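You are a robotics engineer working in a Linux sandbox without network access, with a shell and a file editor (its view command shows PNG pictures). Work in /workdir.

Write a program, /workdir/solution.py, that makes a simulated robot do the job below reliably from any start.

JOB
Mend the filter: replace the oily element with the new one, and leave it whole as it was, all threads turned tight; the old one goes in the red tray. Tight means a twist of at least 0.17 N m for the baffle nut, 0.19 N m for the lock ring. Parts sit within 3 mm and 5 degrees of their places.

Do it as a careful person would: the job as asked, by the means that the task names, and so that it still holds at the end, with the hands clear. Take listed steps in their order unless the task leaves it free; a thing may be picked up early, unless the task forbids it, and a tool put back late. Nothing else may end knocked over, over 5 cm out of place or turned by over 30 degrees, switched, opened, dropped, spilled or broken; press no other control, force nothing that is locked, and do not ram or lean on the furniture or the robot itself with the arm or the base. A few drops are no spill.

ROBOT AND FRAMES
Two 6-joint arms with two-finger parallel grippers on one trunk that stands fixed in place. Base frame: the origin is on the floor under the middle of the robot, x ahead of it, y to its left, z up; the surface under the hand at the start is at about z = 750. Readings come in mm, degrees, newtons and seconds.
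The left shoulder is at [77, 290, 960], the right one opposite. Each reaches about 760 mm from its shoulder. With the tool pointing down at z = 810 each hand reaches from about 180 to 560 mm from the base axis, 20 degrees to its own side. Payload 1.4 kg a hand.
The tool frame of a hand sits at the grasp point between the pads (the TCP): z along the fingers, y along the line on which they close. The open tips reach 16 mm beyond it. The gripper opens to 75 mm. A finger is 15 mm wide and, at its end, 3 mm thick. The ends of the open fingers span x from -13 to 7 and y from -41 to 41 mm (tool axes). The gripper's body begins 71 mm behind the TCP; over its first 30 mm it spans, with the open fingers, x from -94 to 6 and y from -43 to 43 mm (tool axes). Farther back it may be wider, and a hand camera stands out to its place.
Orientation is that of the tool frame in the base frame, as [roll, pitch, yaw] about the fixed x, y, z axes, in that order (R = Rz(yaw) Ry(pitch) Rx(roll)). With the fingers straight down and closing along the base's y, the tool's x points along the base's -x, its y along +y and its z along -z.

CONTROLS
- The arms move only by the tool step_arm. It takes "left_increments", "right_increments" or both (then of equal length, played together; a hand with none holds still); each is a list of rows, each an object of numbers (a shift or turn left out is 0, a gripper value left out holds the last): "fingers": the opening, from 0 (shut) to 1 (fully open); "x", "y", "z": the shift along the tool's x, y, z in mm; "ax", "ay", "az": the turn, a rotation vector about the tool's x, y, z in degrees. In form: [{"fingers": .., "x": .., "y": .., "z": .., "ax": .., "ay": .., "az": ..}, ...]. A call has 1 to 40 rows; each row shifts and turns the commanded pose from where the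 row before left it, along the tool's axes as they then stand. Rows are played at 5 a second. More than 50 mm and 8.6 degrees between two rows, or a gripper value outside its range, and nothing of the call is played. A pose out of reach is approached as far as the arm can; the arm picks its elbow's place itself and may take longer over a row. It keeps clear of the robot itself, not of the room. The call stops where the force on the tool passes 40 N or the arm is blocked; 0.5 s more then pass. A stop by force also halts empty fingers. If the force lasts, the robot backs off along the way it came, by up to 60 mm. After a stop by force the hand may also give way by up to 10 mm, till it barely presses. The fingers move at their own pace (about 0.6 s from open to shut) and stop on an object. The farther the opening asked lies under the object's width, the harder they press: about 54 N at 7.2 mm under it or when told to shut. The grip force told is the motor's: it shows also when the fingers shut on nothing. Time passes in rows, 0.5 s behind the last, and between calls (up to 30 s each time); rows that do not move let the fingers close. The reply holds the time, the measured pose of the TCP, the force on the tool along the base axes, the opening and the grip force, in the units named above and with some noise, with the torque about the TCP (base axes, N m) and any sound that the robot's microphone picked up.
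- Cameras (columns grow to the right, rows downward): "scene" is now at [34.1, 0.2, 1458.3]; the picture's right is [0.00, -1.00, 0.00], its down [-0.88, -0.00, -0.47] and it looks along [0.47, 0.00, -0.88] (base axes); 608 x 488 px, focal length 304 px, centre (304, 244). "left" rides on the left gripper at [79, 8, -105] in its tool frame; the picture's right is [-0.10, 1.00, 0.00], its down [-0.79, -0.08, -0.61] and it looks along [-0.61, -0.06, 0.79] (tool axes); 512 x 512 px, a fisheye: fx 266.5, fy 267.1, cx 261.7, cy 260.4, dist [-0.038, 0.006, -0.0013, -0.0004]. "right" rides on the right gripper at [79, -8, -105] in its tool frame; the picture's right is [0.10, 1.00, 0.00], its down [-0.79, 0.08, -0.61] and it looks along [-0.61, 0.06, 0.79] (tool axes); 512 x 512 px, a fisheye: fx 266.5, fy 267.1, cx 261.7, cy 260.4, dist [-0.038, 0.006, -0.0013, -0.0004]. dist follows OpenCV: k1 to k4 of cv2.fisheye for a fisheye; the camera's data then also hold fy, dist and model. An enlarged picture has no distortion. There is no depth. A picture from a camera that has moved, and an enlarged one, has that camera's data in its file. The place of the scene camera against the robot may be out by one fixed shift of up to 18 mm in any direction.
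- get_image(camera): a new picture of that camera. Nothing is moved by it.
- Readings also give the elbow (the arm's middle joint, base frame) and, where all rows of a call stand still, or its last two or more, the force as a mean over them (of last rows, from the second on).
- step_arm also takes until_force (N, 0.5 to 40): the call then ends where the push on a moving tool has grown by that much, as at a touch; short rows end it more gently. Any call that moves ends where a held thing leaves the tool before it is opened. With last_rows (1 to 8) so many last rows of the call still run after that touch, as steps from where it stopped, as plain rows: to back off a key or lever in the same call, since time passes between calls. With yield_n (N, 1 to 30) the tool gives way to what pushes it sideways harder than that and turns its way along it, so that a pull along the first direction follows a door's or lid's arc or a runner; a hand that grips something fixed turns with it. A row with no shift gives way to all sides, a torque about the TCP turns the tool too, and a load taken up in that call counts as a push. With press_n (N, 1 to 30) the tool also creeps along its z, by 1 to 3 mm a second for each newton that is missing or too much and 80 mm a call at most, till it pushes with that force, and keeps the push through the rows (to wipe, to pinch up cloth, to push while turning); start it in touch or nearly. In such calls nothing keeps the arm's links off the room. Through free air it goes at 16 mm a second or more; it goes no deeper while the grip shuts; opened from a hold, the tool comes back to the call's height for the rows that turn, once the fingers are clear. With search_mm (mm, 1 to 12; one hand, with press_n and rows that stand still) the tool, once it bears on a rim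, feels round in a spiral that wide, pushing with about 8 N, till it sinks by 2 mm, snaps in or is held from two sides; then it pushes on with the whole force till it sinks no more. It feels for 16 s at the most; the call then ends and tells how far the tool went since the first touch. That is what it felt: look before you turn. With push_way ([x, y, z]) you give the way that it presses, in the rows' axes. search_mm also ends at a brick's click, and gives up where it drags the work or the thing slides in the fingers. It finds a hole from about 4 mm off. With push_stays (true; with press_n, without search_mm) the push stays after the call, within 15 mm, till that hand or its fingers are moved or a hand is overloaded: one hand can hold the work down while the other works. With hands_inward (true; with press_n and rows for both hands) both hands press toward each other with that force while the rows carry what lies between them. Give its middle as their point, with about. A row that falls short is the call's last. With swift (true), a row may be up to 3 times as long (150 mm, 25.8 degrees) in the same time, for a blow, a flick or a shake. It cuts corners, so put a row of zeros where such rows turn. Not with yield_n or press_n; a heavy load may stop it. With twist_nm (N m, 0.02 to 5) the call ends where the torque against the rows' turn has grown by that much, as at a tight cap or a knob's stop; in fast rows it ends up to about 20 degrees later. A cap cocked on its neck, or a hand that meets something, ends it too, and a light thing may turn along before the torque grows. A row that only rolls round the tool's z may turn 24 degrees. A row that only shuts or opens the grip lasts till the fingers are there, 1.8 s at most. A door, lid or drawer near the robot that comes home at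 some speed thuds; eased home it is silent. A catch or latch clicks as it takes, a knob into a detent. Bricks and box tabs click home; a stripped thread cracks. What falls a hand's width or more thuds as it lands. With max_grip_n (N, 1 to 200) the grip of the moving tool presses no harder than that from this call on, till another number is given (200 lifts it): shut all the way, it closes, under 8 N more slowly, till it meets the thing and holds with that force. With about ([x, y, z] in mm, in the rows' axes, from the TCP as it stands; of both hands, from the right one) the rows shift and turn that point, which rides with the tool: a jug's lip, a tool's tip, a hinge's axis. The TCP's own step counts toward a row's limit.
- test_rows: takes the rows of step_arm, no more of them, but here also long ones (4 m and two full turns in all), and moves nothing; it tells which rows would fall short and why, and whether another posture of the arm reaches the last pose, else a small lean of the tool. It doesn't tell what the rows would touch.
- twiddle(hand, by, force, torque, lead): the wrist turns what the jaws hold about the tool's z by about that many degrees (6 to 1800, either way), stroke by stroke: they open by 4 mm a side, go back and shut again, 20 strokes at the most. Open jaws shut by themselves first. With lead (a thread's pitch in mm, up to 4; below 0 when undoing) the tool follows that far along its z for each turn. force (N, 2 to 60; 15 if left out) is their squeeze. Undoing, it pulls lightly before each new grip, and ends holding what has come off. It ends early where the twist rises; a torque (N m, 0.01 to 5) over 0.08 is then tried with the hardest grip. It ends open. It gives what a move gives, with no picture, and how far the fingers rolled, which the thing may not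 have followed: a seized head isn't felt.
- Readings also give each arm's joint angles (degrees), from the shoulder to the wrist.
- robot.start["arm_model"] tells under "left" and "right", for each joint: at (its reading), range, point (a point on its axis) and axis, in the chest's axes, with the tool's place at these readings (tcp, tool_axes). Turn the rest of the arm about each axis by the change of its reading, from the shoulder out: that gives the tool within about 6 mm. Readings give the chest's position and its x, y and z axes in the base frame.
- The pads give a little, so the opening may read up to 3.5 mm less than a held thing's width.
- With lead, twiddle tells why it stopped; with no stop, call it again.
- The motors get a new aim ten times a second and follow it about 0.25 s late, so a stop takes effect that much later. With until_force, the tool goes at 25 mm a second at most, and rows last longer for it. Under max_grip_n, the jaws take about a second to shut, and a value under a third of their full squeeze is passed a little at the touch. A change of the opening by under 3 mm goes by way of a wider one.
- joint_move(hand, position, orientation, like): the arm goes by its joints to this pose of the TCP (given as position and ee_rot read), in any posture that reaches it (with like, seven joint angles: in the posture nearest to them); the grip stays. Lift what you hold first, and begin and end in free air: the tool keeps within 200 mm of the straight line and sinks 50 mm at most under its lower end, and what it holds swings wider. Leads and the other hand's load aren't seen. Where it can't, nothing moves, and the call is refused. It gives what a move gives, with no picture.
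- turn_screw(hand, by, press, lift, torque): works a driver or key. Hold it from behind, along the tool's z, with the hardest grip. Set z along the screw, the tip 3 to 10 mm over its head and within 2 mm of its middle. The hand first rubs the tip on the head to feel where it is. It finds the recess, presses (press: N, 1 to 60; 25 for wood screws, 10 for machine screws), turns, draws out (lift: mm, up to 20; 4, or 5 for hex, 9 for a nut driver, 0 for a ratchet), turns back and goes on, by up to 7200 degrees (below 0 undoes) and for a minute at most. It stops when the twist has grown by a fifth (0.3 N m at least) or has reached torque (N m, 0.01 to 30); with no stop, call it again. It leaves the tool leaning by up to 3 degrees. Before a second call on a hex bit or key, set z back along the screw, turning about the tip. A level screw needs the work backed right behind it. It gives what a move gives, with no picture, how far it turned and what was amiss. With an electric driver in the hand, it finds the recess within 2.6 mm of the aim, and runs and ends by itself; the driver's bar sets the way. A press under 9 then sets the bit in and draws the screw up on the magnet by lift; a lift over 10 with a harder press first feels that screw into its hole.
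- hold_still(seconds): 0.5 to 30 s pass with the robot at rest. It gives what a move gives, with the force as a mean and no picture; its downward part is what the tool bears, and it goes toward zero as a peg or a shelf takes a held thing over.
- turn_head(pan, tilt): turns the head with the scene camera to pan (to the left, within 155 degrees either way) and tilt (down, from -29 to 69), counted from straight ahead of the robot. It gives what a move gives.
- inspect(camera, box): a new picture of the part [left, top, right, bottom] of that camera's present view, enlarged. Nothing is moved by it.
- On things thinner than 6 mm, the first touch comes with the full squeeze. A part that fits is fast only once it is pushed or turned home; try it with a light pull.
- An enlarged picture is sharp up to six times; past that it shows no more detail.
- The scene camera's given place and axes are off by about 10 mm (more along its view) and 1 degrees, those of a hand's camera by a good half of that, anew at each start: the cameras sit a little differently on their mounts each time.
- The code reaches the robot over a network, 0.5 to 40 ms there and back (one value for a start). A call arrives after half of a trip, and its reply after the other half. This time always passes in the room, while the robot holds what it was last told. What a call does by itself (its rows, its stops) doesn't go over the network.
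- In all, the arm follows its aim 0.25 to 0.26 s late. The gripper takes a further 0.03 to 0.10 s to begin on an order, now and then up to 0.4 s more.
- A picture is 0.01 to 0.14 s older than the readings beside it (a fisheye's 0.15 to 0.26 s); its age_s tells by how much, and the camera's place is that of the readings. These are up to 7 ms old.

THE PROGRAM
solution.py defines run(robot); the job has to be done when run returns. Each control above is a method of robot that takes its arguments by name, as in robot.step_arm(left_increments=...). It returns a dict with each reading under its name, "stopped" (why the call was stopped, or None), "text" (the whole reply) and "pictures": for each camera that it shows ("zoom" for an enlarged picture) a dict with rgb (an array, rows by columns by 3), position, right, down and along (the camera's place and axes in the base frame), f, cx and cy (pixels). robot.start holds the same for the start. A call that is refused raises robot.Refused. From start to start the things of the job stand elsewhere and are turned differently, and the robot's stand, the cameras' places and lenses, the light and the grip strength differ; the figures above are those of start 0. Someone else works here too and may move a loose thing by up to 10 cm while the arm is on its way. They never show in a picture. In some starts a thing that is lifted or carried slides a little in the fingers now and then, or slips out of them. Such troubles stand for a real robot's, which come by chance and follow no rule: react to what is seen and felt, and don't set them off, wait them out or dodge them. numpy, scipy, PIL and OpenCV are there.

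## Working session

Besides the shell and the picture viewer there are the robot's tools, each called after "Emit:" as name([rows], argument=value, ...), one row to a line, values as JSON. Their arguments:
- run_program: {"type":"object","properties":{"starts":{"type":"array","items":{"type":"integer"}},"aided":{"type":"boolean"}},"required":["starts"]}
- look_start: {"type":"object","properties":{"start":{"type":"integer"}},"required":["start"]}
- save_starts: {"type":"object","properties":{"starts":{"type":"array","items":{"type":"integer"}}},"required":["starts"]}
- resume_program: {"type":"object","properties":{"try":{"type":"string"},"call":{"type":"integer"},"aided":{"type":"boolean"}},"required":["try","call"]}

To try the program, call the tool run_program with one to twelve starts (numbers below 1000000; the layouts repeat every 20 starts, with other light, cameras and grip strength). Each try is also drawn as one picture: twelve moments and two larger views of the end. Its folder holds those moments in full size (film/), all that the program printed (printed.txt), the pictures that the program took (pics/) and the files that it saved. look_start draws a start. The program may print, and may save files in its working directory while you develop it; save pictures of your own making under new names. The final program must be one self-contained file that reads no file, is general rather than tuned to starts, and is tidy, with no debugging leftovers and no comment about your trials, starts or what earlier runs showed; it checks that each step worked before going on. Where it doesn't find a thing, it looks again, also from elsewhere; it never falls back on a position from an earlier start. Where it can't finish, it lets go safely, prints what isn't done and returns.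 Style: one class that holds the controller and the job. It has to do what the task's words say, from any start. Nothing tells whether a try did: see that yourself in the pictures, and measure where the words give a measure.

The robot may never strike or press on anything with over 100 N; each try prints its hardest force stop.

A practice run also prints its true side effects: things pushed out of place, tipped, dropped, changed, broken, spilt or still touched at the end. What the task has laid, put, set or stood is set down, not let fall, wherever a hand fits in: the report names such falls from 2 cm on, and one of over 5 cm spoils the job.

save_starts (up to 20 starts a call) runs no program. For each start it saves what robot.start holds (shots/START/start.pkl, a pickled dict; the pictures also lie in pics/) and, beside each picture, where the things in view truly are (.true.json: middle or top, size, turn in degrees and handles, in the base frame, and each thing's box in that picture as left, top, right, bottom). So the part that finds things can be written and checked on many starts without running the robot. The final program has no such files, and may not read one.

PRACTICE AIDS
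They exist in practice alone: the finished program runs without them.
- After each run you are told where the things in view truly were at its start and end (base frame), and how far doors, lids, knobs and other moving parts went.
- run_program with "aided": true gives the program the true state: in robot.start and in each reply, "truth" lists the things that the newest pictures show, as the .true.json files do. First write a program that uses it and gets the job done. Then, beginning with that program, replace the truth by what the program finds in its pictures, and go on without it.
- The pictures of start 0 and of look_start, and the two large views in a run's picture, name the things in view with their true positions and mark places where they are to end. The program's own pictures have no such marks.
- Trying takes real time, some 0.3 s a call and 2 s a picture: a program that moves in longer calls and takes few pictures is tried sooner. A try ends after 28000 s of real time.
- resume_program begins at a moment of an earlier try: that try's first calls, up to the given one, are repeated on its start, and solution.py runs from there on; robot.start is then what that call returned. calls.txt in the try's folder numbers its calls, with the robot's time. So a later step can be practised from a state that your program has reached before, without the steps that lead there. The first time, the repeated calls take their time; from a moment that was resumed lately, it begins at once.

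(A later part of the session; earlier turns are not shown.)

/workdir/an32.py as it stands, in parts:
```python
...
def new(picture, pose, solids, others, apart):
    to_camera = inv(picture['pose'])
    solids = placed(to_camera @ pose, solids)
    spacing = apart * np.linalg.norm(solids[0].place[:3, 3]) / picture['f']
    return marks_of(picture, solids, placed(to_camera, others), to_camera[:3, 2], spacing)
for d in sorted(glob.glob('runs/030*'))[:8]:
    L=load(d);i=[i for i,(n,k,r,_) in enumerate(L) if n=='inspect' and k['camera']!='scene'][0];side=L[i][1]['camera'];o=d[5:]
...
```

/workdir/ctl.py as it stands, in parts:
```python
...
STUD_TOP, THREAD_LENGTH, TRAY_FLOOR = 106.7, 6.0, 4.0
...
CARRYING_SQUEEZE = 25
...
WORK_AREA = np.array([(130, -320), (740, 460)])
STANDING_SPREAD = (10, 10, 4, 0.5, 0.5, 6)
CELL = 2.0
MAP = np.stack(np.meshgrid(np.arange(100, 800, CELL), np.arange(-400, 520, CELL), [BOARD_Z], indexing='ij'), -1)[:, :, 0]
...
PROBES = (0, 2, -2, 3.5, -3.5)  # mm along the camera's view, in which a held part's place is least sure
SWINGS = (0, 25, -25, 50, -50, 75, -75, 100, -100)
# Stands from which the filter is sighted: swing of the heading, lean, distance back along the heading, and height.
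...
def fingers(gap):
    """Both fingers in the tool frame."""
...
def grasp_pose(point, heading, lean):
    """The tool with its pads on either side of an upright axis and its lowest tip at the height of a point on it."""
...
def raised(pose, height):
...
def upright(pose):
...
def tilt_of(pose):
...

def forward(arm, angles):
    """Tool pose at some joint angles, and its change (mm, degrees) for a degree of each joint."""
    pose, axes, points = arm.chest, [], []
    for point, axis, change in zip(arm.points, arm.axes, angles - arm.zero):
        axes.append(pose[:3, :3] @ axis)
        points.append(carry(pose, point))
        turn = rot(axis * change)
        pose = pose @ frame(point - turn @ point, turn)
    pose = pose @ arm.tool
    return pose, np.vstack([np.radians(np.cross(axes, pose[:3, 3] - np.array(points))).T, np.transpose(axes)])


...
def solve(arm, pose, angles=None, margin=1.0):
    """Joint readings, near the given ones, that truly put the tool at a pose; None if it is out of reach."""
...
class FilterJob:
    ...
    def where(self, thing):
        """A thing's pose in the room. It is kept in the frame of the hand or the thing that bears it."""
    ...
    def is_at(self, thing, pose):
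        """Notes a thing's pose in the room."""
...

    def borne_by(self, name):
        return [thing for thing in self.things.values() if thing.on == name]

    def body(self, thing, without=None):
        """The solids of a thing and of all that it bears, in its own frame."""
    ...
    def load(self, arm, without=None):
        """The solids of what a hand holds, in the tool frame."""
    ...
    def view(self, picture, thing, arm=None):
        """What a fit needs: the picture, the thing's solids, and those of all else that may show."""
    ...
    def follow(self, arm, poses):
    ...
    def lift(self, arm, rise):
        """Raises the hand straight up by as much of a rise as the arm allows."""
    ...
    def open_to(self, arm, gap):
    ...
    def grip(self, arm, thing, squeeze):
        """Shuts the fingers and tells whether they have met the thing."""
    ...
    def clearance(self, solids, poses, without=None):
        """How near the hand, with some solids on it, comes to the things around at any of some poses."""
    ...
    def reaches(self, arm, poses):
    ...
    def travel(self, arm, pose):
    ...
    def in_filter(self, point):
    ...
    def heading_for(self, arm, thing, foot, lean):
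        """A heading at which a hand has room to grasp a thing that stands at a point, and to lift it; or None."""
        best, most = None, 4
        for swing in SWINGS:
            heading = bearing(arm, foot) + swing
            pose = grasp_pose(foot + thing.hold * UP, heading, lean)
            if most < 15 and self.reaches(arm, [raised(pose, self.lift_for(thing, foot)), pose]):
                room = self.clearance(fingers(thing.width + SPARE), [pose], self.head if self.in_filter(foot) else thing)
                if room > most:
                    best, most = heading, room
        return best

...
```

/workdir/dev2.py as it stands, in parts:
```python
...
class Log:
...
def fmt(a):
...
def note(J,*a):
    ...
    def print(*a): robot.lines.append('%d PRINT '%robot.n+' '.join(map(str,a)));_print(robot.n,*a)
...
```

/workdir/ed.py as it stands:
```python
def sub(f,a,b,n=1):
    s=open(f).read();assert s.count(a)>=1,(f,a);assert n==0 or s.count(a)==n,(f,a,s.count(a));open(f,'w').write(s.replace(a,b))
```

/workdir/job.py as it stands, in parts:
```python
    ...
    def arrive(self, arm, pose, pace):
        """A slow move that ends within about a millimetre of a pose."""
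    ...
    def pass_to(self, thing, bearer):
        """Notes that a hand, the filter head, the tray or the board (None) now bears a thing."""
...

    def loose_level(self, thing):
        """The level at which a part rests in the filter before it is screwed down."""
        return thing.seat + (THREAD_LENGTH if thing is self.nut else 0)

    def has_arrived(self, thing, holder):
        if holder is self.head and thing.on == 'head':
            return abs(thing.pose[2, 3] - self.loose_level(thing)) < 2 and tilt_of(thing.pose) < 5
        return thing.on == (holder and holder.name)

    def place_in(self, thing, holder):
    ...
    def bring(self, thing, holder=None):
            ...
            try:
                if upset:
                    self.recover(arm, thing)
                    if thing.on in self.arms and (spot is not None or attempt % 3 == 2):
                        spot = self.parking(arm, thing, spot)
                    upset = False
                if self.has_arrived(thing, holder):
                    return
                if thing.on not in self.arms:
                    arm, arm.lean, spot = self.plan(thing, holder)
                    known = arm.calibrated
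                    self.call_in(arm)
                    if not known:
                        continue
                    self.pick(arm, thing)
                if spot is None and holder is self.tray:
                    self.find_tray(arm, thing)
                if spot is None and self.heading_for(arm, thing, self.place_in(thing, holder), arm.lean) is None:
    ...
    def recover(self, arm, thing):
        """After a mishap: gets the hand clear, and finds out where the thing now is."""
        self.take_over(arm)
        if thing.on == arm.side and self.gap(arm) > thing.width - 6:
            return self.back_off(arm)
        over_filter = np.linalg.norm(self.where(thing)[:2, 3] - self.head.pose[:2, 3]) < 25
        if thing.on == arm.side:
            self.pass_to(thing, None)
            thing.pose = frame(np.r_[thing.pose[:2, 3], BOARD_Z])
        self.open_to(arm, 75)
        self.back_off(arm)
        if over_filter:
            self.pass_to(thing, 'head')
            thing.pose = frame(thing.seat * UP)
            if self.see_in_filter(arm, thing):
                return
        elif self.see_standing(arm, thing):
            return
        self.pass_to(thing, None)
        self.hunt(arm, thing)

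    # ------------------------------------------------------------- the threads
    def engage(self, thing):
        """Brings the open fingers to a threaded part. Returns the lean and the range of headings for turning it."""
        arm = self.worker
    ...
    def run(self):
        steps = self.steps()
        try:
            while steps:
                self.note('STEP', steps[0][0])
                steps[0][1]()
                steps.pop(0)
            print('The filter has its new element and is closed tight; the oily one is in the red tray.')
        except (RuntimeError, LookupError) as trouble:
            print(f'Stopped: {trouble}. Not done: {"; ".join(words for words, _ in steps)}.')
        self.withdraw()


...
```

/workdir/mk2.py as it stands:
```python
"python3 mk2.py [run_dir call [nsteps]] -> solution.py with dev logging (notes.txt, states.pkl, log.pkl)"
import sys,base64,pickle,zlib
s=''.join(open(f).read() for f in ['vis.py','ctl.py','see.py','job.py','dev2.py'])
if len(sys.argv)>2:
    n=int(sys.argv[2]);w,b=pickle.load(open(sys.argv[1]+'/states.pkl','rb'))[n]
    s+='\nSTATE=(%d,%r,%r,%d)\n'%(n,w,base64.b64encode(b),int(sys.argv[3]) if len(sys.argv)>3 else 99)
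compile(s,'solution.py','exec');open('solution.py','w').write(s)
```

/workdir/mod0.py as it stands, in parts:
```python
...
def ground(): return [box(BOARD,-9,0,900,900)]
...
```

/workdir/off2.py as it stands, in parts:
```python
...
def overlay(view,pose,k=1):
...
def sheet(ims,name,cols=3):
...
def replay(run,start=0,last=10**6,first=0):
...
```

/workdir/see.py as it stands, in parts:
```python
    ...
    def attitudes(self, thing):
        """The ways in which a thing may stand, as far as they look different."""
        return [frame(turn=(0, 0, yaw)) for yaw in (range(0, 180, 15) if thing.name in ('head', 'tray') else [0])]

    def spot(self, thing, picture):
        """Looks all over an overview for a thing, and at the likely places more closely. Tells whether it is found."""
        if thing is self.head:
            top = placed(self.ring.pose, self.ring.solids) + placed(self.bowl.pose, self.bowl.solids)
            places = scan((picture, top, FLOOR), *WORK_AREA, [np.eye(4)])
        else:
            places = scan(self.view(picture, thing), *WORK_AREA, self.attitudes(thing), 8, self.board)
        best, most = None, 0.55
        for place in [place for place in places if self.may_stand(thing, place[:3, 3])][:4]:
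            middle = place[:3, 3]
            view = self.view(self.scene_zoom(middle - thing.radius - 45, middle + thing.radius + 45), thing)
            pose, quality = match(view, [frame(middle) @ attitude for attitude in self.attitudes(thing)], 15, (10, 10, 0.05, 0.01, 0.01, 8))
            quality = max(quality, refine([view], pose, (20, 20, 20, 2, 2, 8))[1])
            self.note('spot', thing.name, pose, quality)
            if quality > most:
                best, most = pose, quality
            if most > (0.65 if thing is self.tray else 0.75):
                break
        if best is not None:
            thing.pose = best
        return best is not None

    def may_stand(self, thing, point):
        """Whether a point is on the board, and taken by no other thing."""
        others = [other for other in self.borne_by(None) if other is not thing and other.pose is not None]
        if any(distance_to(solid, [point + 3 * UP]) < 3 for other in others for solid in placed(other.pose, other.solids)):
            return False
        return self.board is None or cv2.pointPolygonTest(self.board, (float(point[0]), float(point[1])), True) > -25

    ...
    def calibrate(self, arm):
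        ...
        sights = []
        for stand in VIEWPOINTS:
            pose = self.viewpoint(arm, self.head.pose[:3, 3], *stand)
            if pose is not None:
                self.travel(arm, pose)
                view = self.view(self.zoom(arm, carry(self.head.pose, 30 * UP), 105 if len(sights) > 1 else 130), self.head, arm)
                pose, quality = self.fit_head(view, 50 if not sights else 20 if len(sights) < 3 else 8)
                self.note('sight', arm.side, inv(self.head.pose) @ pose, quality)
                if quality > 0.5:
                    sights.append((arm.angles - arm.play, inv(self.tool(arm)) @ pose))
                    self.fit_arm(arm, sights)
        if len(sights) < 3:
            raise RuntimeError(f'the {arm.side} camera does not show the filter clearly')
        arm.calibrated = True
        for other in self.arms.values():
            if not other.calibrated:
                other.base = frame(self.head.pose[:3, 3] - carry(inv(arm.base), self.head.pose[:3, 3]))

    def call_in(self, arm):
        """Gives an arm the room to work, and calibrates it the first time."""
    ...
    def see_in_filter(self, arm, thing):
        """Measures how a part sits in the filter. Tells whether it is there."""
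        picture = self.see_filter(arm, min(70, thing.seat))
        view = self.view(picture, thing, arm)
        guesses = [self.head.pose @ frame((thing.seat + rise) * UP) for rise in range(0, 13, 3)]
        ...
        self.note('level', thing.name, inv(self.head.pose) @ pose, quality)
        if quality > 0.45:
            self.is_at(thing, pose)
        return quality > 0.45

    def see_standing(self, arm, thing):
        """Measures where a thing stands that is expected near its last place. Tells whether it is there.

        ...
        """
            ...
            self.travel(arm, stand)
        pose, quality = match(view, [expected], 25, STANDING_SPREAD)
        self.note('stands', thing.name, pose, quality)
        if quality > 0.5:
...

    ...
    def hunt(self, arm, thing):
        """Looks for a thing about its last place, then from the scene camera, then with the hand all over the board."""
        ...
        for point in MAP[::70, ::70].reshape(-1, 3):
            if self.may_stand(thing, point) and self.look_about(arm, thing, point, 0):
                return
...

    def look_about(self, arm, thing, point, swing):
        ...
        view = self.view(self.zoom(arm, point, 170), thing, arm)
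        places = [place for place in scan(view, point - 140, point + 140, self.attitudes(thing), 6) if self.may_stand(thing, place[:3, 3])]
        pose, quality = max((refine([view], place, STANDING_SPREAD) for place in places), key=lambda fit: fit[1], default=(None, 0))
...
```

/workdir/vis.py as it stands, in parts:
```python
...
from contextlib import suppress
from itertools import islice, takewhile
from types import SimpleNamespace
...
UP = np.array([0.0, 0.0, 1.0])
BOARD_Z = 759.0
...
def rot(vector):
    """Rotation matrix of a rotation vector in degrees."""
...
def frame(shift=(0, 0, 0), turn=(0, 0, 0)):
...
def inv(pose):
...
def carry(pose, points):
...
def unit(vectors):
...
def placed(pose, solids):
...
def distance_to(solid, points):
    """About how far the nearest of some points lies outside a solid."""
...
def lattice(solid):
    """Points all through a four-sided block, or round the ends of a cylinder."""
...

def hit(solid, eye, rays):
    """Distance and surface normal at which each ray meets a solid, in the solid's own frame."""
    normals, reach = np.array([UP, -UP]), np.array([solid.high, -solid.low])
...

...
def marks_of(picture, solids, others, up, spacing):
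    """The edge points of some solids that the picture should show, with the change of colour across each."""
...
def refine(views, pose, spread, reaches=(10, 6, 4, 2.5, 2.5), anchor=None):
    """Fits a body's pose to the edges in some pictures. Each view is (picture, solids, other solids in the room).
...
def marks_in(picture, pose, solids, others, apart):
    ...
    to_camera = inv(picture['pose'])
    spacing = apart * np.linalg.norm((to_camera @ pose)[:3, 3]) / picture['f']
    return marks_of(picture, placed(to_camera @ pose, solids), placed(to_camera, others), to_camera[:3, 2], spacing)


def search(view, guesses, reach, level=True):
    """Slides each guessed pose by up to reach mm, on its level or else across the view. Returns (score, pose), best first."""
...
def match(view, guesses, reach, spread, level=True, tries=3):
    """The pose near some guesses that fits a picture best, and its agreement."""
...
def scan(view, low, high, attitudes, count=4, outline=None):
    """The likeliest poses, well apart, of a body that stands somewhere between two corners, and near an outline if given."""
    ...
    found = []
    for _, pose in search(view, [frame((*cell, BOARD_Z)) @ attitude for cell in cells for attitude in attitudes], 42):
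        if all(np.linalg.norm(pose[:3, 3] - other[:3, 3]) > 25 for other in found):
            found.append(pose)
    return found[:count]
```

```bash
cd /workdir; cat > p4.py <<'E'
from ed import sub
sub('vis.py',"""    spacing = apart * np.linalg.norm((to_camera @ pose)[:3, 3]) / picture['f']
    return marks_of(picture, placed(to_camera @ pose, solids), placed(to_camera, others), to_camera[:3, 2], spacing)
""","""    solids = placed(to_camera @ pose, solids)
    spacing = apart * max(np.linalg.norm(solids[0].place[:3, 3]), 60) / picture['f']
    return marks_of(picture, solids, placed(to_camera, others), to_camera[:3, 2], spacing)
""")
sub('vis.py',"import islice, takewhile","import islice, product, takewhile")
sub('vis.py','''def hit(solid, eye, rays):
''','''def lying(solids, turn):
    """The pose in which a body, turned in some way, touches the ground with its middle over the origin."""
    points = np.vstack([lattice(solid) for solid in solids]) @ turn.T
    return frame(-np.r_[points.mean(0)[:2], points[:, 2].min()], turn)


def hit(solid, eye, rays):
''')
sub('vis.py','''    for _, pose in search(view, [frame((*cell, BOARD_Z)) @ attitude for cell in cells for attitude in attitudes], 42):
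        if all(np.linalg.norm(pose[:3, 3] - other[:3, 3]) > 25 for other in found):
''','''    for _, pose in search(view, [frame((*cell, BOARD_Z)) @ attitude for cell in cells for attitude in attitudes], 42):
        if len(found) < count and all(np.linalg.norm(pose[:3, 3] - other[:3, 3]) > 25 or pose[:3, 2] @ other[:3, 2] < 0.95 for other in found):
''')
sub('vis.py',"    return found[:count]","    return found")
sub('ctl.py',"STANDING_SPREAD = (10, 10, 4, 0.5, 0.5, 6)\n","STANDING_SPREAD, TIPPED_SPREAD = (10, 10, 4, 0.5, 0.5, 6), (10, 10, 10, 15, 15, 1)\n")
sub('ctl.py','''def forward(arm, angles):
''','''def is_tipped(pose):
    return tilt_of(pose) > 12


def forward(arm, angles):
''')
sub('ctl.py','''    def borne_by(self, name):
''','''    def under(self, thing, point):
        """The filter head or the tray, if its plate or floor lies under a thing at a point; else None."""
        for other in (self.head, self.tray):
            if other is not thing and other.pose is not None:
                if distance_to(placed(other.pose, other.solids)[0], [(*point[:2], other.pose[2, 3] + 2)]) < 0:
                    return other
        return None

    def borne_by(self, name):
''')
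sub('ctl.py',"[pose], self.head if self.in_filter(foot) else thing)","[raised(pose, 4)], self.head if self.in_filter(foot) else thing)")
sub('see.py','''        """The ways in which a thing may stand, as far as they look different."""
        return [frame(turn=(0, 0, yaw)) for yaw in (range(0, 180, 15) if thing.name in ('head', 'tray') else [0])]
''','''        """The ways in which a thing may stand, as far as they look different."""
        return [frame(turn=(0, 0, yaw)) for yaw in (range(0, 180, 15) if thing.name in ('head', 'tray') else [0])]

    def tumbles(self, thing):
        """The ways in which a part may lie after a fall: off the board's level, leaning, or on its side."""
        turns = [rot(yaw * UP) @ rot((0, tilt, 0)) for tilt in (25, 55, 90) for yaw in range(0, 360, 30 if tilt > 30 else 60)]
        return [frame(10 * UP), frame(-9 * UP)] + [lying(self.body(thing), turn) for turn in turns]
''')
sub('see.py',"if self.may_stand(thing, place[:3, 3])][:4]","if self.may_stand(thing, place[:3, 3] + 3 * UP)][:4]")
sub('see.py',"distance_to(solid, [point + 3 * UP]) < 3","distance_to(solid, [point]) < 0")
sub('see.py',"        pose, quality = match(view, [expected], 25, STANDING_SPREAD)\n","        pose, quality = match(view, [expected], 25, TIPPED_SPREAD if is_tipped(expected) else STANDING_SPREAD)\n")
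sub('see.py','''        if quality > 0.5:
            ray, rise = pose[:3, 3] - view[0]['pose'][:3, 3], pose[2, 3] - BOARD_Z - (TRAY_FLOOR if thing.on == 'tray' else 0)
            self.is_at(thing, frame(ray * (np.clip(0.6 * rise, -1.5, 2) - rise) / ray[2]) @ upright(pose))
''','''        ground = self.under(thing, pose[:3, 3])
        ray, rise = pose[:3, 3] - view[0]['pose'][:3, 3], pose[2, 3] - BOARD_Z - (ground.solids[0].high if ground else 0)
        if not is_tipped(pose):
            pose = frame(ray * (np.clip(0.6 * rise, -1.5, 2) - rise) / ray[2] * (rise > -5)) @ upright(pose)
        if quality > 0.5:
            self.is_at(thing, pose)
''')
sub('see.py',"self.may_stand(thing, point) and self.look_about","self.may_stand(thing, point + 70 * UP) and self.look_about")
s=open('see.py').read();i=s.index("        places = [place for place in scan(view, point - 140")
open('see.py','w').write(s[:i]+'''        for attitudes, spread in [(self.attitudes(thing), STANDING_SPREAD)] + [(self.tumbles(thing), TIPPED_SPREAD)] * (thing is not self.tray):
            fits = [refine([view], place, spread, (14, 10, 6, 4, 2.5, 2.5)) for place in scan(view, point - 140, point + 140, attitudes, 8)]
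            fits = [fit for fit in fits if self.may_stand(thing, carry(fit[0], 6 * UP))]
            pose, quality = max(fits, key=lambda fit: fit[1], default=(None, 0))
            self.note('about', thing.name, pose, quality)
            if quality > 0.68:
                thing.pose = pose if is_tipped(pose) else upright(pose)
                return True
        return False
''')
sub('see.py',"        if quality > 0.45:\n            self.is_at(thing, pose)\n        return quality > 0.45\n","""        found = quality > 0.45 or refine([view], pose, (1, 1, 1, 2, 2, 1), (6, 4, 2.5, 2.5))[1] > 0.6
        if found:
            self.is_at(thing, pose)
        return found
""")
sub('job.py','''    def loose_level(self, thing):
''','''    def way_up(self, thing):
        """The arm, and its poses from the grasp on, that roll a tipped part farthest toward its foot about its rim."""
        pose = self.where(thing)
        axis, tilt, hinge = pose[:3, 2], tilt_of(pose), unit(np.cross(pose[:3, 2], UP))
        rim = frame(pose[:3, 3] + thing.radius * np.cross(axis, hinge))
        hold, toward = carry(pose, 0.65 * thing.height * UP) - 5 * UP, np.degrees(np.arctan2(axis[1], axis[0]))
        ways = []
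        for arm, side, lean in product(self.arms.values(), (1, -1), range(-MOST_LEAN, MOST_LEAN + 1, 8)):
            grasp = grasp_pose(hold, toward + 90 - 90 * side, lean)
            poses = (rim @ frame(turn=angle * hinge) @ inv(rim) @ grasp for angle in np.arange(0, min(tilt, MOST_LEAN - side * lean) + 1, 4))
            poses = list(takewhile(lambda pose: all(solve(arm, raised(pose, rise), margin=2) is not None for rise in (0, 45)), poses))
            if 4 * len(poses) > max(8, tilt - 40):
                ways.append((len(poses) + 2 * arm.calibrated - abs(lean) / 40, arm, poses))
        for _, arm, poses in sorted(ways, key=lambda way: -way[0]):
            if self.clearance(fingers(min(75, 2 * thing.radius + 20)), [raised(pose, 4) for pose in poses], thing) > 4 and self.reaches(arm, poses):
                return arm, poses, rim @ frame(turn=tilt * hinge) @ inv(rim) @ pose
        raise RuntimeError(f'no hand can stand the {thing.name} up')

    def stand_up(self, thing):
        """Sets a part that has tipped over on its foot again."""
        arm, poses, _ = self.way_up(thing)
        self.call_in(arm)
        self.travel(arm, raised(poses[0], 45))
        self.open_to(arm, 2 * thing.radius + 20)
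        if not self.see_standing(arm, thing):
            raise RuntimeError(f'the {thing.name} is not where it was')
        other, poses, standing = self.way_up(thing)
        if other is arm:
            self.travel(arm, raised(poses[0], 45))
            self.arrive(arm, poses[0], 4)
            self.grip(arm, thing, CARRYING_SQUEEZE)
            self.follow(arm, poses)
            self.open_to(arm, 75)
            self.lift(arm, 45)
            self.is_at(thing, frame(standing[:3, 3]))
            if not self.see_standing(arm, thing):
                raise RuntimeError(f'the {thing.name} does not stand')

    def loose_level(self, thing):
''')
sub('ctl.py',"SWINGS = (","MOST_LEAN = 40  # beyond this the hand's body or camera would meet the board\nSWINGS = (")
sub('job.py',"        return thing.on == (holder and holder.name)\n","        return thing.on == (holder and holder.name) and (holder is self.tray or not is_tipped(thing.pose))\n")
sub('job.py','''                if thing.on not in self.arms:
                    arm, arm.lean''','''                if thing.on in (None, 'tray') and is_tipped(self.where(thing)):
                    self.stand_up(thing)
                    continue
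                if thing.on not in self.arms:
                    arm, arm.lean''')
sub('job.py','''        self.hunt(arm, thing)

''','''        self.hunt(arm, thing)
        if self.under(thing, carry(thing.pose, thing.height / 2 * UP)) is self.tray:
            self.pass_to(thing, 'tray')

''')
sub('job.py',"except (RuntimeError, LookupError) as trouble:","except Exception as trouble:")
E
python3 p4.py && python3 mk2.py && cat > an33.py <<'E'
exec(open('off2.py').read())
import time
t=time.time();J,o=replay('runs/030_start217',max(k for k in pickle.load(open('runs/030_start217/states.pkl','rb')) if k<99),111)
print(time.time()-t);print('\n'.join(J.robot.lines[-6:]))
sheet([overlay(x.view,x.pose) for x in o if x.kind=='about'],'v/a.png',2)
print(tilt_of(J.bowl.pose),fmt(J.bowl.pose))
if is_tipped(J.bowl.pose):
    J.admits=lambda *a:True
    t=time.time();a,P,s=J.way_up(J.bowl);print(time.time()-t,a.side,len(P),fmt(P[0]),fmt(P[-1]),fmt(s))
E
python3 an33.py
```

```text
Trying again: the left hand fell short (stopped in row 14 (left hand): the held thing left the tool; the commanded pose is now the measured one).
replay ended Stop(108, 'step_arm')
10.077881813049316
92 217s level bowl [ 0.   0.  54.2][0.1 0.1 0. ] 0.85
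94 222s grip bowl [-0.2 -0.1 -0.9][ 0.1 -0.2  0.2] 41.00
98 228s held bowl [0.2 0.4 0.1][0.2 0.6 0. ] 0.78
104 235s stands bowl [423.2 212.5 759. ][ 0. -0. -0.] 0.01
107 238s about bowl [471.5 246.3 759.4][-0.  0. -0.] 0.26
107 238s about bowl [462.6 239.3 774.6][  47.1   26.  -113. ] 0.73
44.86927067700852 [462.6 239.3 774.6][  47.1   26.  -113. ]
0.4173557758331299 left 12 [447.  213.5 812.7][-81.3 144.3  11.4] [469.5 250.8 802.6][  75.8 -134.6   18.9] [467.  246.7 753.8][   0.     0.  -120.2]
```

```bash
cd /workdir && ls && wc -l vis.py ctl.py see.py job.py dev2.py mk2.py solution.py
```

```text
an1.py
an10.py
an11.py
an12.py
an13.py
an14.py
an15.py
an16.py
an17.py
an18.py
an19.py
an2.py
an20.py
an21.py
an22.py
an23.py
an24.py
an25.py
an26.py
an27.py
an28.py
an29.py
an3.py
an30.py
an31.py
an32.py
an33.py
an4.py
an5.py
an6.py
an7.py
an8.py
an9.py
bak
ctl.py
ctl_old.py
d.pkl
dev.py
dev2.py
e0.py
e1.py
e10.py
e11.py
e2.py
e3.py
e4.py
e5.py
e6.py
e7.py
e8.py
e9.py
ed.py
fing.pkl
fit0.py
job.py
lib0.py
mk.py
mk2.py
mod0.py
mont.py
nt.sh
off.py
off2.py
p1.py
p2.py
p3.py
p4.py
pics
runs
see.py
shots
solution.py
stands.pkl
start0
summ.py
t1.py
t2.py
v
vis.py
vis_old.py
x1.py
   354 vis.py
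   454 ctl.py
   265 see.py
   452 job.py
    61 dev2.py
     7 mk2.py
  1586 solution.py
  3179 total
```

```bash
cd /workdir && cat vis.py
```

```text
from collections import namedtuple
from contextlib import suppress
from itertools import islice, product, takewhile
from types import SimpleNamespace

import cv2
import numpy as np
from scipy.optimize import least_squares
from scipy.spatial.transform import Rotation

UP = np.array([0.0, 0.0, 1.0])
BOARD_Z = 759.0


# ---------------------------------------------------------------- geometry
def rot(vector):
    """Rotation matrix of a rotation vector in degrees."""
    return cv2.Rodrigues(np.radians(np.asarray(vector, float)))[0]


def rotvec(matrix):
    return np.degrees(Rotation.from_matrix(matrix[:3, :3]).as_rotvec())


def frame(shift=(0, 0, 0), turn=(0, 0, 0)):
    result = np.eye(4)
    result[:3, :3] = rot(turn) if np.ndim(turn) == 1 else turn
    result[:3, 3] = shift
    return result


def inv(pose):
    return frame(-pose[:3, 3] @ pose[:3, :3], pose[:3, :3].T)


def carry(pose, points):
    return np.asarray(points, float) @ pose[:3, :3].T + pose[:3, 3]


def unit(vectors):
    return vectors / (np.linalg.norm(vectors, axis=-1, keepdims=True) + 1e-12)


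def dot(a, b):
    return (a * b).sum(-1)


# ------------------------------------------------------------------ solids
Solid = namedtuple('Solid', 'colour low high outer inner corners sides fillet place sharp')


def tube(colour, low, high, outer, inner=0.0, fillet=0.3, place=np.eye(4), sharp=1.0):
    """A cylinder about z, hollow if inner is given. sharp tells how much its edges count in a fit."""
    return Solid(np.array(colour, float), low, high, outer, inner, None, None, fillet, place, sharp)


def block(colour, low, high, foot, top=None, fillet=0.3, place=np.eye(4), sharp=1.0):
    """A convex block between two outlines, each given anticlockwise."""
    corners = np.array([[(x, y, z) for x, y in outline] for outline, z in ((foot, low), (foot if top is None else top, high))])
    sides = unit(np.cross(np.roll(corners[0], -1, 0) - corners[0], corners[1] - corners[0]))
    return Solid(np.array(colour, float), low, high, 0, 0, corners, sides, fillet, place, sharp)


def oblong(left, right, front, back):
    return [(right, front), (right, back), (left, back), (left, front)]


def box(colour, low, high, half_x, half_y, **more):
    return block(colour, low, high, oblong(-half_x, half_x, -half_y, half_y), **more)


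def placed(pose, solids):
    return [solid._replace(place=pose @ solid.place) for solid in solids]


def distance_to(solid, points):
    """About how far the nearest of some points lies outside a solid."""
    points = carry(inv(solid.place), points)
    if solid.corners is None:
        beside = np.hypot(points[:, 0], points[:, 1]) - solid.outer
    else:
        beside = (points @ solid.sides.T - dot(solid.sides, solid.corners[0])).max(1)
    return np.max([beside, points[:, 2] - solid.high, solid.low - points[:, 2]], 0).min()


def lattice(solid):
    """Points all through a four-sided block, or round the ends of a cylinder."""
    if solid.corners is None:
        angles = np.radians(np.arange(0, 360, 30))
        points = [(solid.outer * np.cos(a), solid.outer * np.sin(a), z) for a in angles for z in (solid.low, solid.high)]
    else:
        levels = np.linspace(solid.corners[0], solid.corners[1], 4)
        points = np.linspace(np.linspace(levels[:, 0], levels[:, 1], 6), np.linspace(levels[:, 3], levels[:, 2], 6), 6)
    return carry(solid.place, np.reshape(points, (-1, 3)))


def lying(solids, turn):
    """The pose in which a body, turned in some way, touches the ground with its middle over the origin."""
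    points = np.vstack([lattice(solid) for solid in solids]) @ turn.T
    return frame(-np.r_[points.mean(0)[:2], points[:, 2].min()], turn)


def hit(solid, eye, rays):
    """Distance and surface normal at which each ray meets a solid, in the solid's own frame."""
    normals, reach = np.array([UP, -UP]), np.array([solid.high, -solid.low])
    if solid.corners is not None:
        normals, reach = np.vstack([normals, solid.sides]), np.r_[reach, dot(solid.sides, solid.corners[0])]
    slope = rays @ normals.T + 1e-12
    cross = (reach - normals @ eye) / slope
    entry = np.where(slope < 0, cross, -np.inf)
    near, far = entry.max(1), np.where(slope > 0, cross, np.inf).min(1)
    normal = normals[entry.argmax(1)]
    if solid.corners is None:
        square = dot(rays[:, :2], rays[:, :2]) + 1e-12
        middle = -(rays[:, :2] @ eye[:2]) / square
        for radius, sign in ((solid.outer, 1), (solid.inner, -1)):
            half = middle ** 2 - (eye[:2] @ eye[:2] - radius ** 2) / square
            root = np.sqrt(np.maximum(half, 0))
            if sign > 0:
                wall, far = middle - root, np.where(half > 0, np.minimum(far, middle + root), -np.inf)
                on_wall = wall > near
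            else:
                wall, on_wall = middle + root, abs(near - middle) < root
            near = np.where(on_wall, wall, near)
            radial = sign * unit((eye + near[:, None] * rays) * [1, 1, 0])
            normal = np.where(on_wall[:, None], radial, normal)
    return np.where((near < far) & (near > 0), near, np.inf), normal


def cast(solids, rays, up):
    """What the camera sees along each ray: distance, solid number, normal and shaded colour."""
    shape = rays.shape[:-1]
    distance, number = np.full(shape, np.inf), np.full(shape, -1)
    normal, colour = np.zeros(rays.shape), np.full(rays.shape, 100.0)
    for index, solid in enumerate(solids):
        turn = solid.place[:3, :3]
        far, face = hit(solid, -solid.place[:3, 3] @ turn, rays.reshape(-1, 3) @ turn)
        far, face = far.reshape(shape), face.reshape(rays.shape)
        nearer = far < distance
        distance[nearer], number[nearer] = far[nearer], index
        normal[nearer], colour[nearer] = face[nearer] @ turn.T, solid.colour
    return distance, number, normal, colour * (0.6 + 0.4 * np.clip(normal @ up, 0, 1))[..., None]


def edges(solid, spacing):
    """Points along a solid's edges in the camera frame: sharp, as they show with the fillet, and tangents."""
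    eye = -solid.place[:3, 3] @ solid.place[:3, :3]
    runs = []

    def line(start, end, first, second):
        length = np.linalg.norm(end - start)
        margin = min(0.3, (1 + 1.5 * solid.fillet) / length)
        points = start + np.linspace(margin, 1 - margin, max(2, int(length / spacing)))[:, None] * (end - start)
        runs.append(np.broadcast_arrays(points, unit(end - start), first, second))

    if solid.corners is None:
        for radius, sign in ((solid.outer, 1), (solid.inner, -1)):
            if radius > 0:
                angles = np.linspace(0, 2 * np.pi, max(12, int(2 * np.pi * radius / spacing)), endpoint=False)
                radial = np.stack([np.cos(angles), np.sin(angles), 0 * angles], 1)
                for height, cap in ((solid.high, UP), (solid.low, -UP)):
                    runs.append(np.broadcast_arrays(radius * radial + height * UP, np.cross(UP, radial), sign * radial, cap))
        away = np.hypot(eye[0], eye[1])
        for sign in (1, -1) if away > solid.outer else ():
            angle = np.arctan2(eye[1], eye[0]) + sign * np.arccos(solid.outer / away)
            radial = np.array([np.cos(angle), np.sin(angle), 0])
            line(solid.outer * radial + solid.low * UP, solid.outer * radial + solid.high * UP, radial, 0 * UP)
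    else:
        foot, top = solid.corners
        for i, side in enumerate(solid.sides):
            line(top[i], top[(i + 1) % len(top)], side, UP)
            line(foot[i], foot[(i + 1) % len(top)], side, -UP)
            line(foot[i], top[i], solid.sides[i - 1], side)
    points, tangents, first, second = (np.vstack(column) for column in zip(*runs))
    sight, outward = eye - points, unit(first + second)
    grazing = unit(np.cross(tangents, sight))
    grazing *= np.sign(dot(grazing, outward))[:, None]
    crease = (dot(first, sight) > 0) & (dot(second, sight) > 0)
    centre = -outward / dot(outward, first)[:, None]
    fillet = np.where(second[:, [2]] < 0, min(solid.fillet, 0.5), solid.fillet)
    shown = points + fillet * (centre + np.where(crease[:, None], outward, grazing))
    return carry(solid.place, points), carry(solid.place, shown), tangents @ solid.place[:3, :3].T


# ---------------------------------------------------------------- pictures
TONES = np.array([[0.3, 0.4, 0.3], [-1.2, 0.0, 1.2], [-0.6, 1.2, -0.6]])
Marks = namedtuple('Marks', 'points pixels normals filters contrast weights index')


def pixels_of(picture, points):
    return picture['f'] * points[..., :2] / points[..., 2:] + [picture['cx'], picture['cy']]


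def rays_of(picture, pixels):
    flat = (np.asarray(pixels, float) - [picture['cx'], picture['cy']]) / picture['f']
    return unit(np.concatenate([flat, np.ones_like(flat[..., :1])], -1))


def marks_of(picture, solids, others, up, spacing):
    """The edge points of some solids that the picture should show, with the change of colour across each."""
    parts = [edges(solid, spacing if solid.sharp else 1e4) for solid in solids]
    sharp, shown, tangents = (np.concatenate(column) for column in zip(*parts))
    owner = np.concatenate([np.full(len(part[0]), i) for i, part in enumerate(parts)])
    weights = np.array([solid.sharp for solid in solids])[owner]
    pixels = pixels_of(picture, sharp)
    height, width = picture['rgb'].shape[:2]
    keep = (weights > 0) & (sharp[:, 2] > 5) & np.all((pixels > 3) & (pixels < [width - 4, height - 4]), 1)
    index = np.flatnonzero(keep)
    sharp, shown, tangents, owner, pixels, weights = (a[keep] for a in (sharp, shown, tangents, owner, pixels, weights))
    along = unit(pixels_of(picture, sharp + 0.01 * tangents) - pixels)
    normals = np.stack([along[:, 1], -along[:, 0]], 1)
    rays = rays_of(picture, pixels + np.array([-3.0, -0.05, 0.05, 3.0])[:, None, None] * normals)
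    distance, number, face, colour = cast(solids + others, rays, up)
    beside = np.linalg.norm(np.cross(np.minimum(distance, 1e4)[..., None] * rays - sharp, up), axis=-1)
    shadow = np.where((number != owner) & (face @ up > 0.7), np.minimum(0.55 + beside / 20, 1), 1)
    tones = np.log(colour * shadow[..., None] + 12) @ TONES.T
    change = (tones[2] + tones[3] - tones[0] - tones[1]) / 2
    contrast = np.linalg.norm(change, axis=1)
    keep = (abs(distance[1:3].min(0) - np.linalg.norm(sharp, axis=1)) < 3) & (contrast > 0.15)
    keep &= np.linalg.norm(tones[2] - tones[1], axis=1) > 0.1
    for near, far in ((1, 0), (2, 3)):
        weights = weights * np.where((number[near] == number[far]) & (dot(face[near], face[far]) > 0.5), 1, 0.25)
    weights = weights * np.where(number[1] == number[2], 0.3, 1) * np.minimum(contrast / 0.4, 1)
    return Marks(*(a[keep] for a in (shown, pixels_of(picture, shown), normals, unit(change) @ TONES, contrast, weights, index)))


def responses(picture, marks, reach):
    """Strength of the expected change of colour along each mark's normal."""
    steps = np.arange(-reach - 5, reach + 5.01, 0.5)
    spots = marks.pixels[:, None] + steps[:, None] * marks.normals[:, None]
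    along = marks.normals[:, None, ::-1] * [1, -1]
    image = picture['rgb'].astype(np.float32)
    profile = sum(cv2.remap(image, (spots + side * along).astype(np.float32), None, cv2.INTER_CUBIC,
                            borderMode=cv2.BORDER_REPLICATE) for side in (-2, -1, 0, 1, 2)) / 5
    profile = (profile + 12) / (profile.mean(1, keepdims=True) + 12)
    signal = dot(profile, marks.filters[:, None])
    taps = np.arange(-5, 5.01, 0.5)
    narrow, wide = (taps * np.exp(-0.5 * (taps / width) ** 2) for width in (1.0, 2.2))
    kernel = narrow / (narrow @ taps) - 0.9 * wide / (wide @ taps)
    return steps[10:-10], np.lib.stride_tricks.sliding_window_view(signal, 21, axis=1) @ (1.5 * kernel / kernel[10:].sum())


def find_edges(picture, marks, reach):
    """Offset of the picture's edge from each mark, and how clearly it shows (0 to 1)."""
    steps, strength = responses(picture, marks, reach)
    inner = strength[:, 1:-1]
    peaks = (inner >= strength[:, :-2]) & (inner > strength[:, 2:])
    rated = np.where(peaks, inner * (1 - 0.4 * (steps[1:-1] / reach) ** 2), 0)
    best, rows = rated.argmax(1), np.arange(len(rated))
    before, at, after = (strength[rows, best + k] for k in range(3))
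    offsets = steps[best + 1] + 0.25 * np.clip((after - before) / (2 * at - before - after + 1e-9), -1, 1)
    return offsets, np.clip((rated[rows, best] - 0.03) / np.minimum(0.3 * marks.contrast, 0.15), 0, 1)


def best_shift(picture, marks, reach, step):
    """The shift of all marks, within reach pixels, at which the picture fits them best, and its score."""
    key = ('slopes', step)
    if key not in picture:
        image = np.log(cv2.GaussianBlur(picture['rgb'].astype(np.float32), (0, 0), 0.6 * step) + 12)
        picture[key] = [cv2.Sobel(image, cv2.CV_32F, dx, 1 - dx) * (0.19 * step) for dx in (1, 0)]
    steps = np.arange(-(reach // step), reach // step + 1) * step
    shifts = np.stack(np.meshgrid(steps, steps), -1).reshape(-1, 2)
    spots = (marks.pixels[:, None] + shifts).astype(np.float32)
    strength = sum((cv2.remap(slope, spots, None, cv2.INTER_LINEAR) @ (marks.filters * marks.normals[:, [i]]).astype(np.float32)[..., None])[..., 0]
                   for i, slope in enumerate(picture[key]))
    scores = marks.weights @ np.clip(strength / np.minimum(0.5 * marks.contrast, 0.3)[:, None], -0.3, 1) / marks.weights.sum()
    return shifts[scores.argmax()], scores.max()


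def camera_pose(picture):
    left, _, right = np.linalg.svd(np.stack([picture['right'], picture['down'], picture['along']], 1))
    return frame(picture['position'], left @ right)


def agreement(marks, residuals, clarity):
    """The share of a model's edges that the picture bears out."""
    return float(marks.weights @ (clarity / (1 + (residuals / 1.5) ** 4)) / (marks.weights.sum() + 1e-9))


def refine(views, pose, spread, reaches=(10, 6, 4, 2.5, 2.5), anchor=None):
    """Fits a body's pose to the edges in some pictures. Each view is (picture, solids, other solids in the room).

    spread is how far (mm, degrees, in the body's axes) the pose may be expected to lie from anchor.
    Returns the pose and its agreement with the pictures.
    """
    anchor, stiffness = pose if anchor is None else anchor, 1 / np.square(spread)
    quality = 0.0
    for reach in reaches:
        found = []
        for picture, solids, others in views:
            to_camera = inv(picture['pose'])
            marks = marks_in(picture, pose, solids, others, 5)
            if len(marks.points) >= 12:
                offsets, clarity = find_edges(picture, marks, reach)
                found.append((picture, to_camera, marks, carry(inv(to_camera @ pose), marks.points), offsets, clarity))
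        if not found:
            return pose, 0.0
        for _ in range(4):
            drift = inv(anchor) @ pose
            matrix, gradient, scores = np.diag(stiffness), stiffness * np.r_[drift[:3, 3], rotvec(drift)], []
            for picture, to_camera, marks, points, offsets, clarity in found:
                seen = carry(to_camera @ pose, points)
                residuals = dot(pixels_of(picture, seen) - marks.pixels, marks.normals) - offsets
                across = np.c_[marks.normals, -dot(marks.normals, seen[:, :2]) / seen[:, 2]] * picture['f'] / seen[:, 2:]
                across = across @ (to_camera @ pose)[:3, :3]
                jacobian = np.c_[across, np.radians(np.cross(points, across))]
                weights = 0.5 * clarity * marks.weights / (1 + (4 * residuals / reach) ** 2)
                matrix += jacobian.T @ (jacobian * weights[:, None])
                gradient += jacobian.T @ (weights * residuals)
                scores.append(agreement(marks, residuals, clarity))
            step = -np.linalg.solve(matrix, gradient)
            pose, quality = pose @ frame(step[:3], step[3:]), float(np.mean(scores))
    return pose, quality


def marks_in(picture, pose, solids, others, apart):
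    """Marks of a body at a pose in the room, about so many pixels apart."""
    to_camera = inv(picture['pose'])
    solids = placed(to_camera @ pose, solids)
    spacing = apart * max(np.linalg.norm(solids[0].place[:3, 3]), 60) / picture['f']
    return marks_of(picture, solids, placed(to_camera, others), to_camera[:3, 2], spacing)


def search(view, guesses, reach, level=True):
    """Slides each guessed pose by up to reach mm, on its level or else across the view. Returns (score, pose), best first."""
    picture, solids, others = view
    axes, results = picture['pose'][:3, :3], []
    for guess in guesses:
        marks = marks_in(picture, guess, solids, others, 7)
        if len(marks.points) >= 12:
            middle = marks.points.mean(0)
            span = int(reach * picture['f'] / middle[2]) + 2
            shift, score = best_shift(picture, marks, span, int(np.clip(span / 14, 2, 4)))
            before, after = axes @ middle, axes @ rays_of(picture, pixels_of(picture, middle) + shift)
            after *= before[2] / after[2] if level else np.linalg.norm(before)
            results.append((score * min(1, len(marks.points) / 20), frame(after - before) @ guess))
    return sorted(results, key=lambda result: -result[0])


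def match(view, guesses, reach, spread, level=True, tries=3):
    """The pose near some guesses that fits a picture best, and its agreement."""
    fits = [refine([view], pose, spread) for _, pose in search(view, guesses, reach, level)[:tries]]
    return max(fits, key=lambda fit: fit[1], default=(guesses[0], 0.0))


def scan(view, low, high, attitudes, count=4, outline=None):
    """The likeliest poses, well apart, of a body that stands somewhere between two corners, and near an outline if given."""
    cells = [(x, y) for x in np.arange(low[0] + 35, high[0] + 35, 70.0) for y in np.arange(low[1] + 35, high[1] + 35, 70.0)]
    cells = [cell for cell in cells if outline is None or cv2.pointPolygonTest(outline, cell, True) > -60]
    found = []
    for _, pose in search(view, [frame((*cell, BOARD_Z)) @ attitude for cell in cells for attitude in attitudes], 42):
        if len(found) < count and all(np.linalg.norm(pose[:3, 3] - other[:3, 3]) > 25 or pose[:3, 2] @ other[:3, 2] < 0.95 for other in found):
            found.append(pose)
    return found
```

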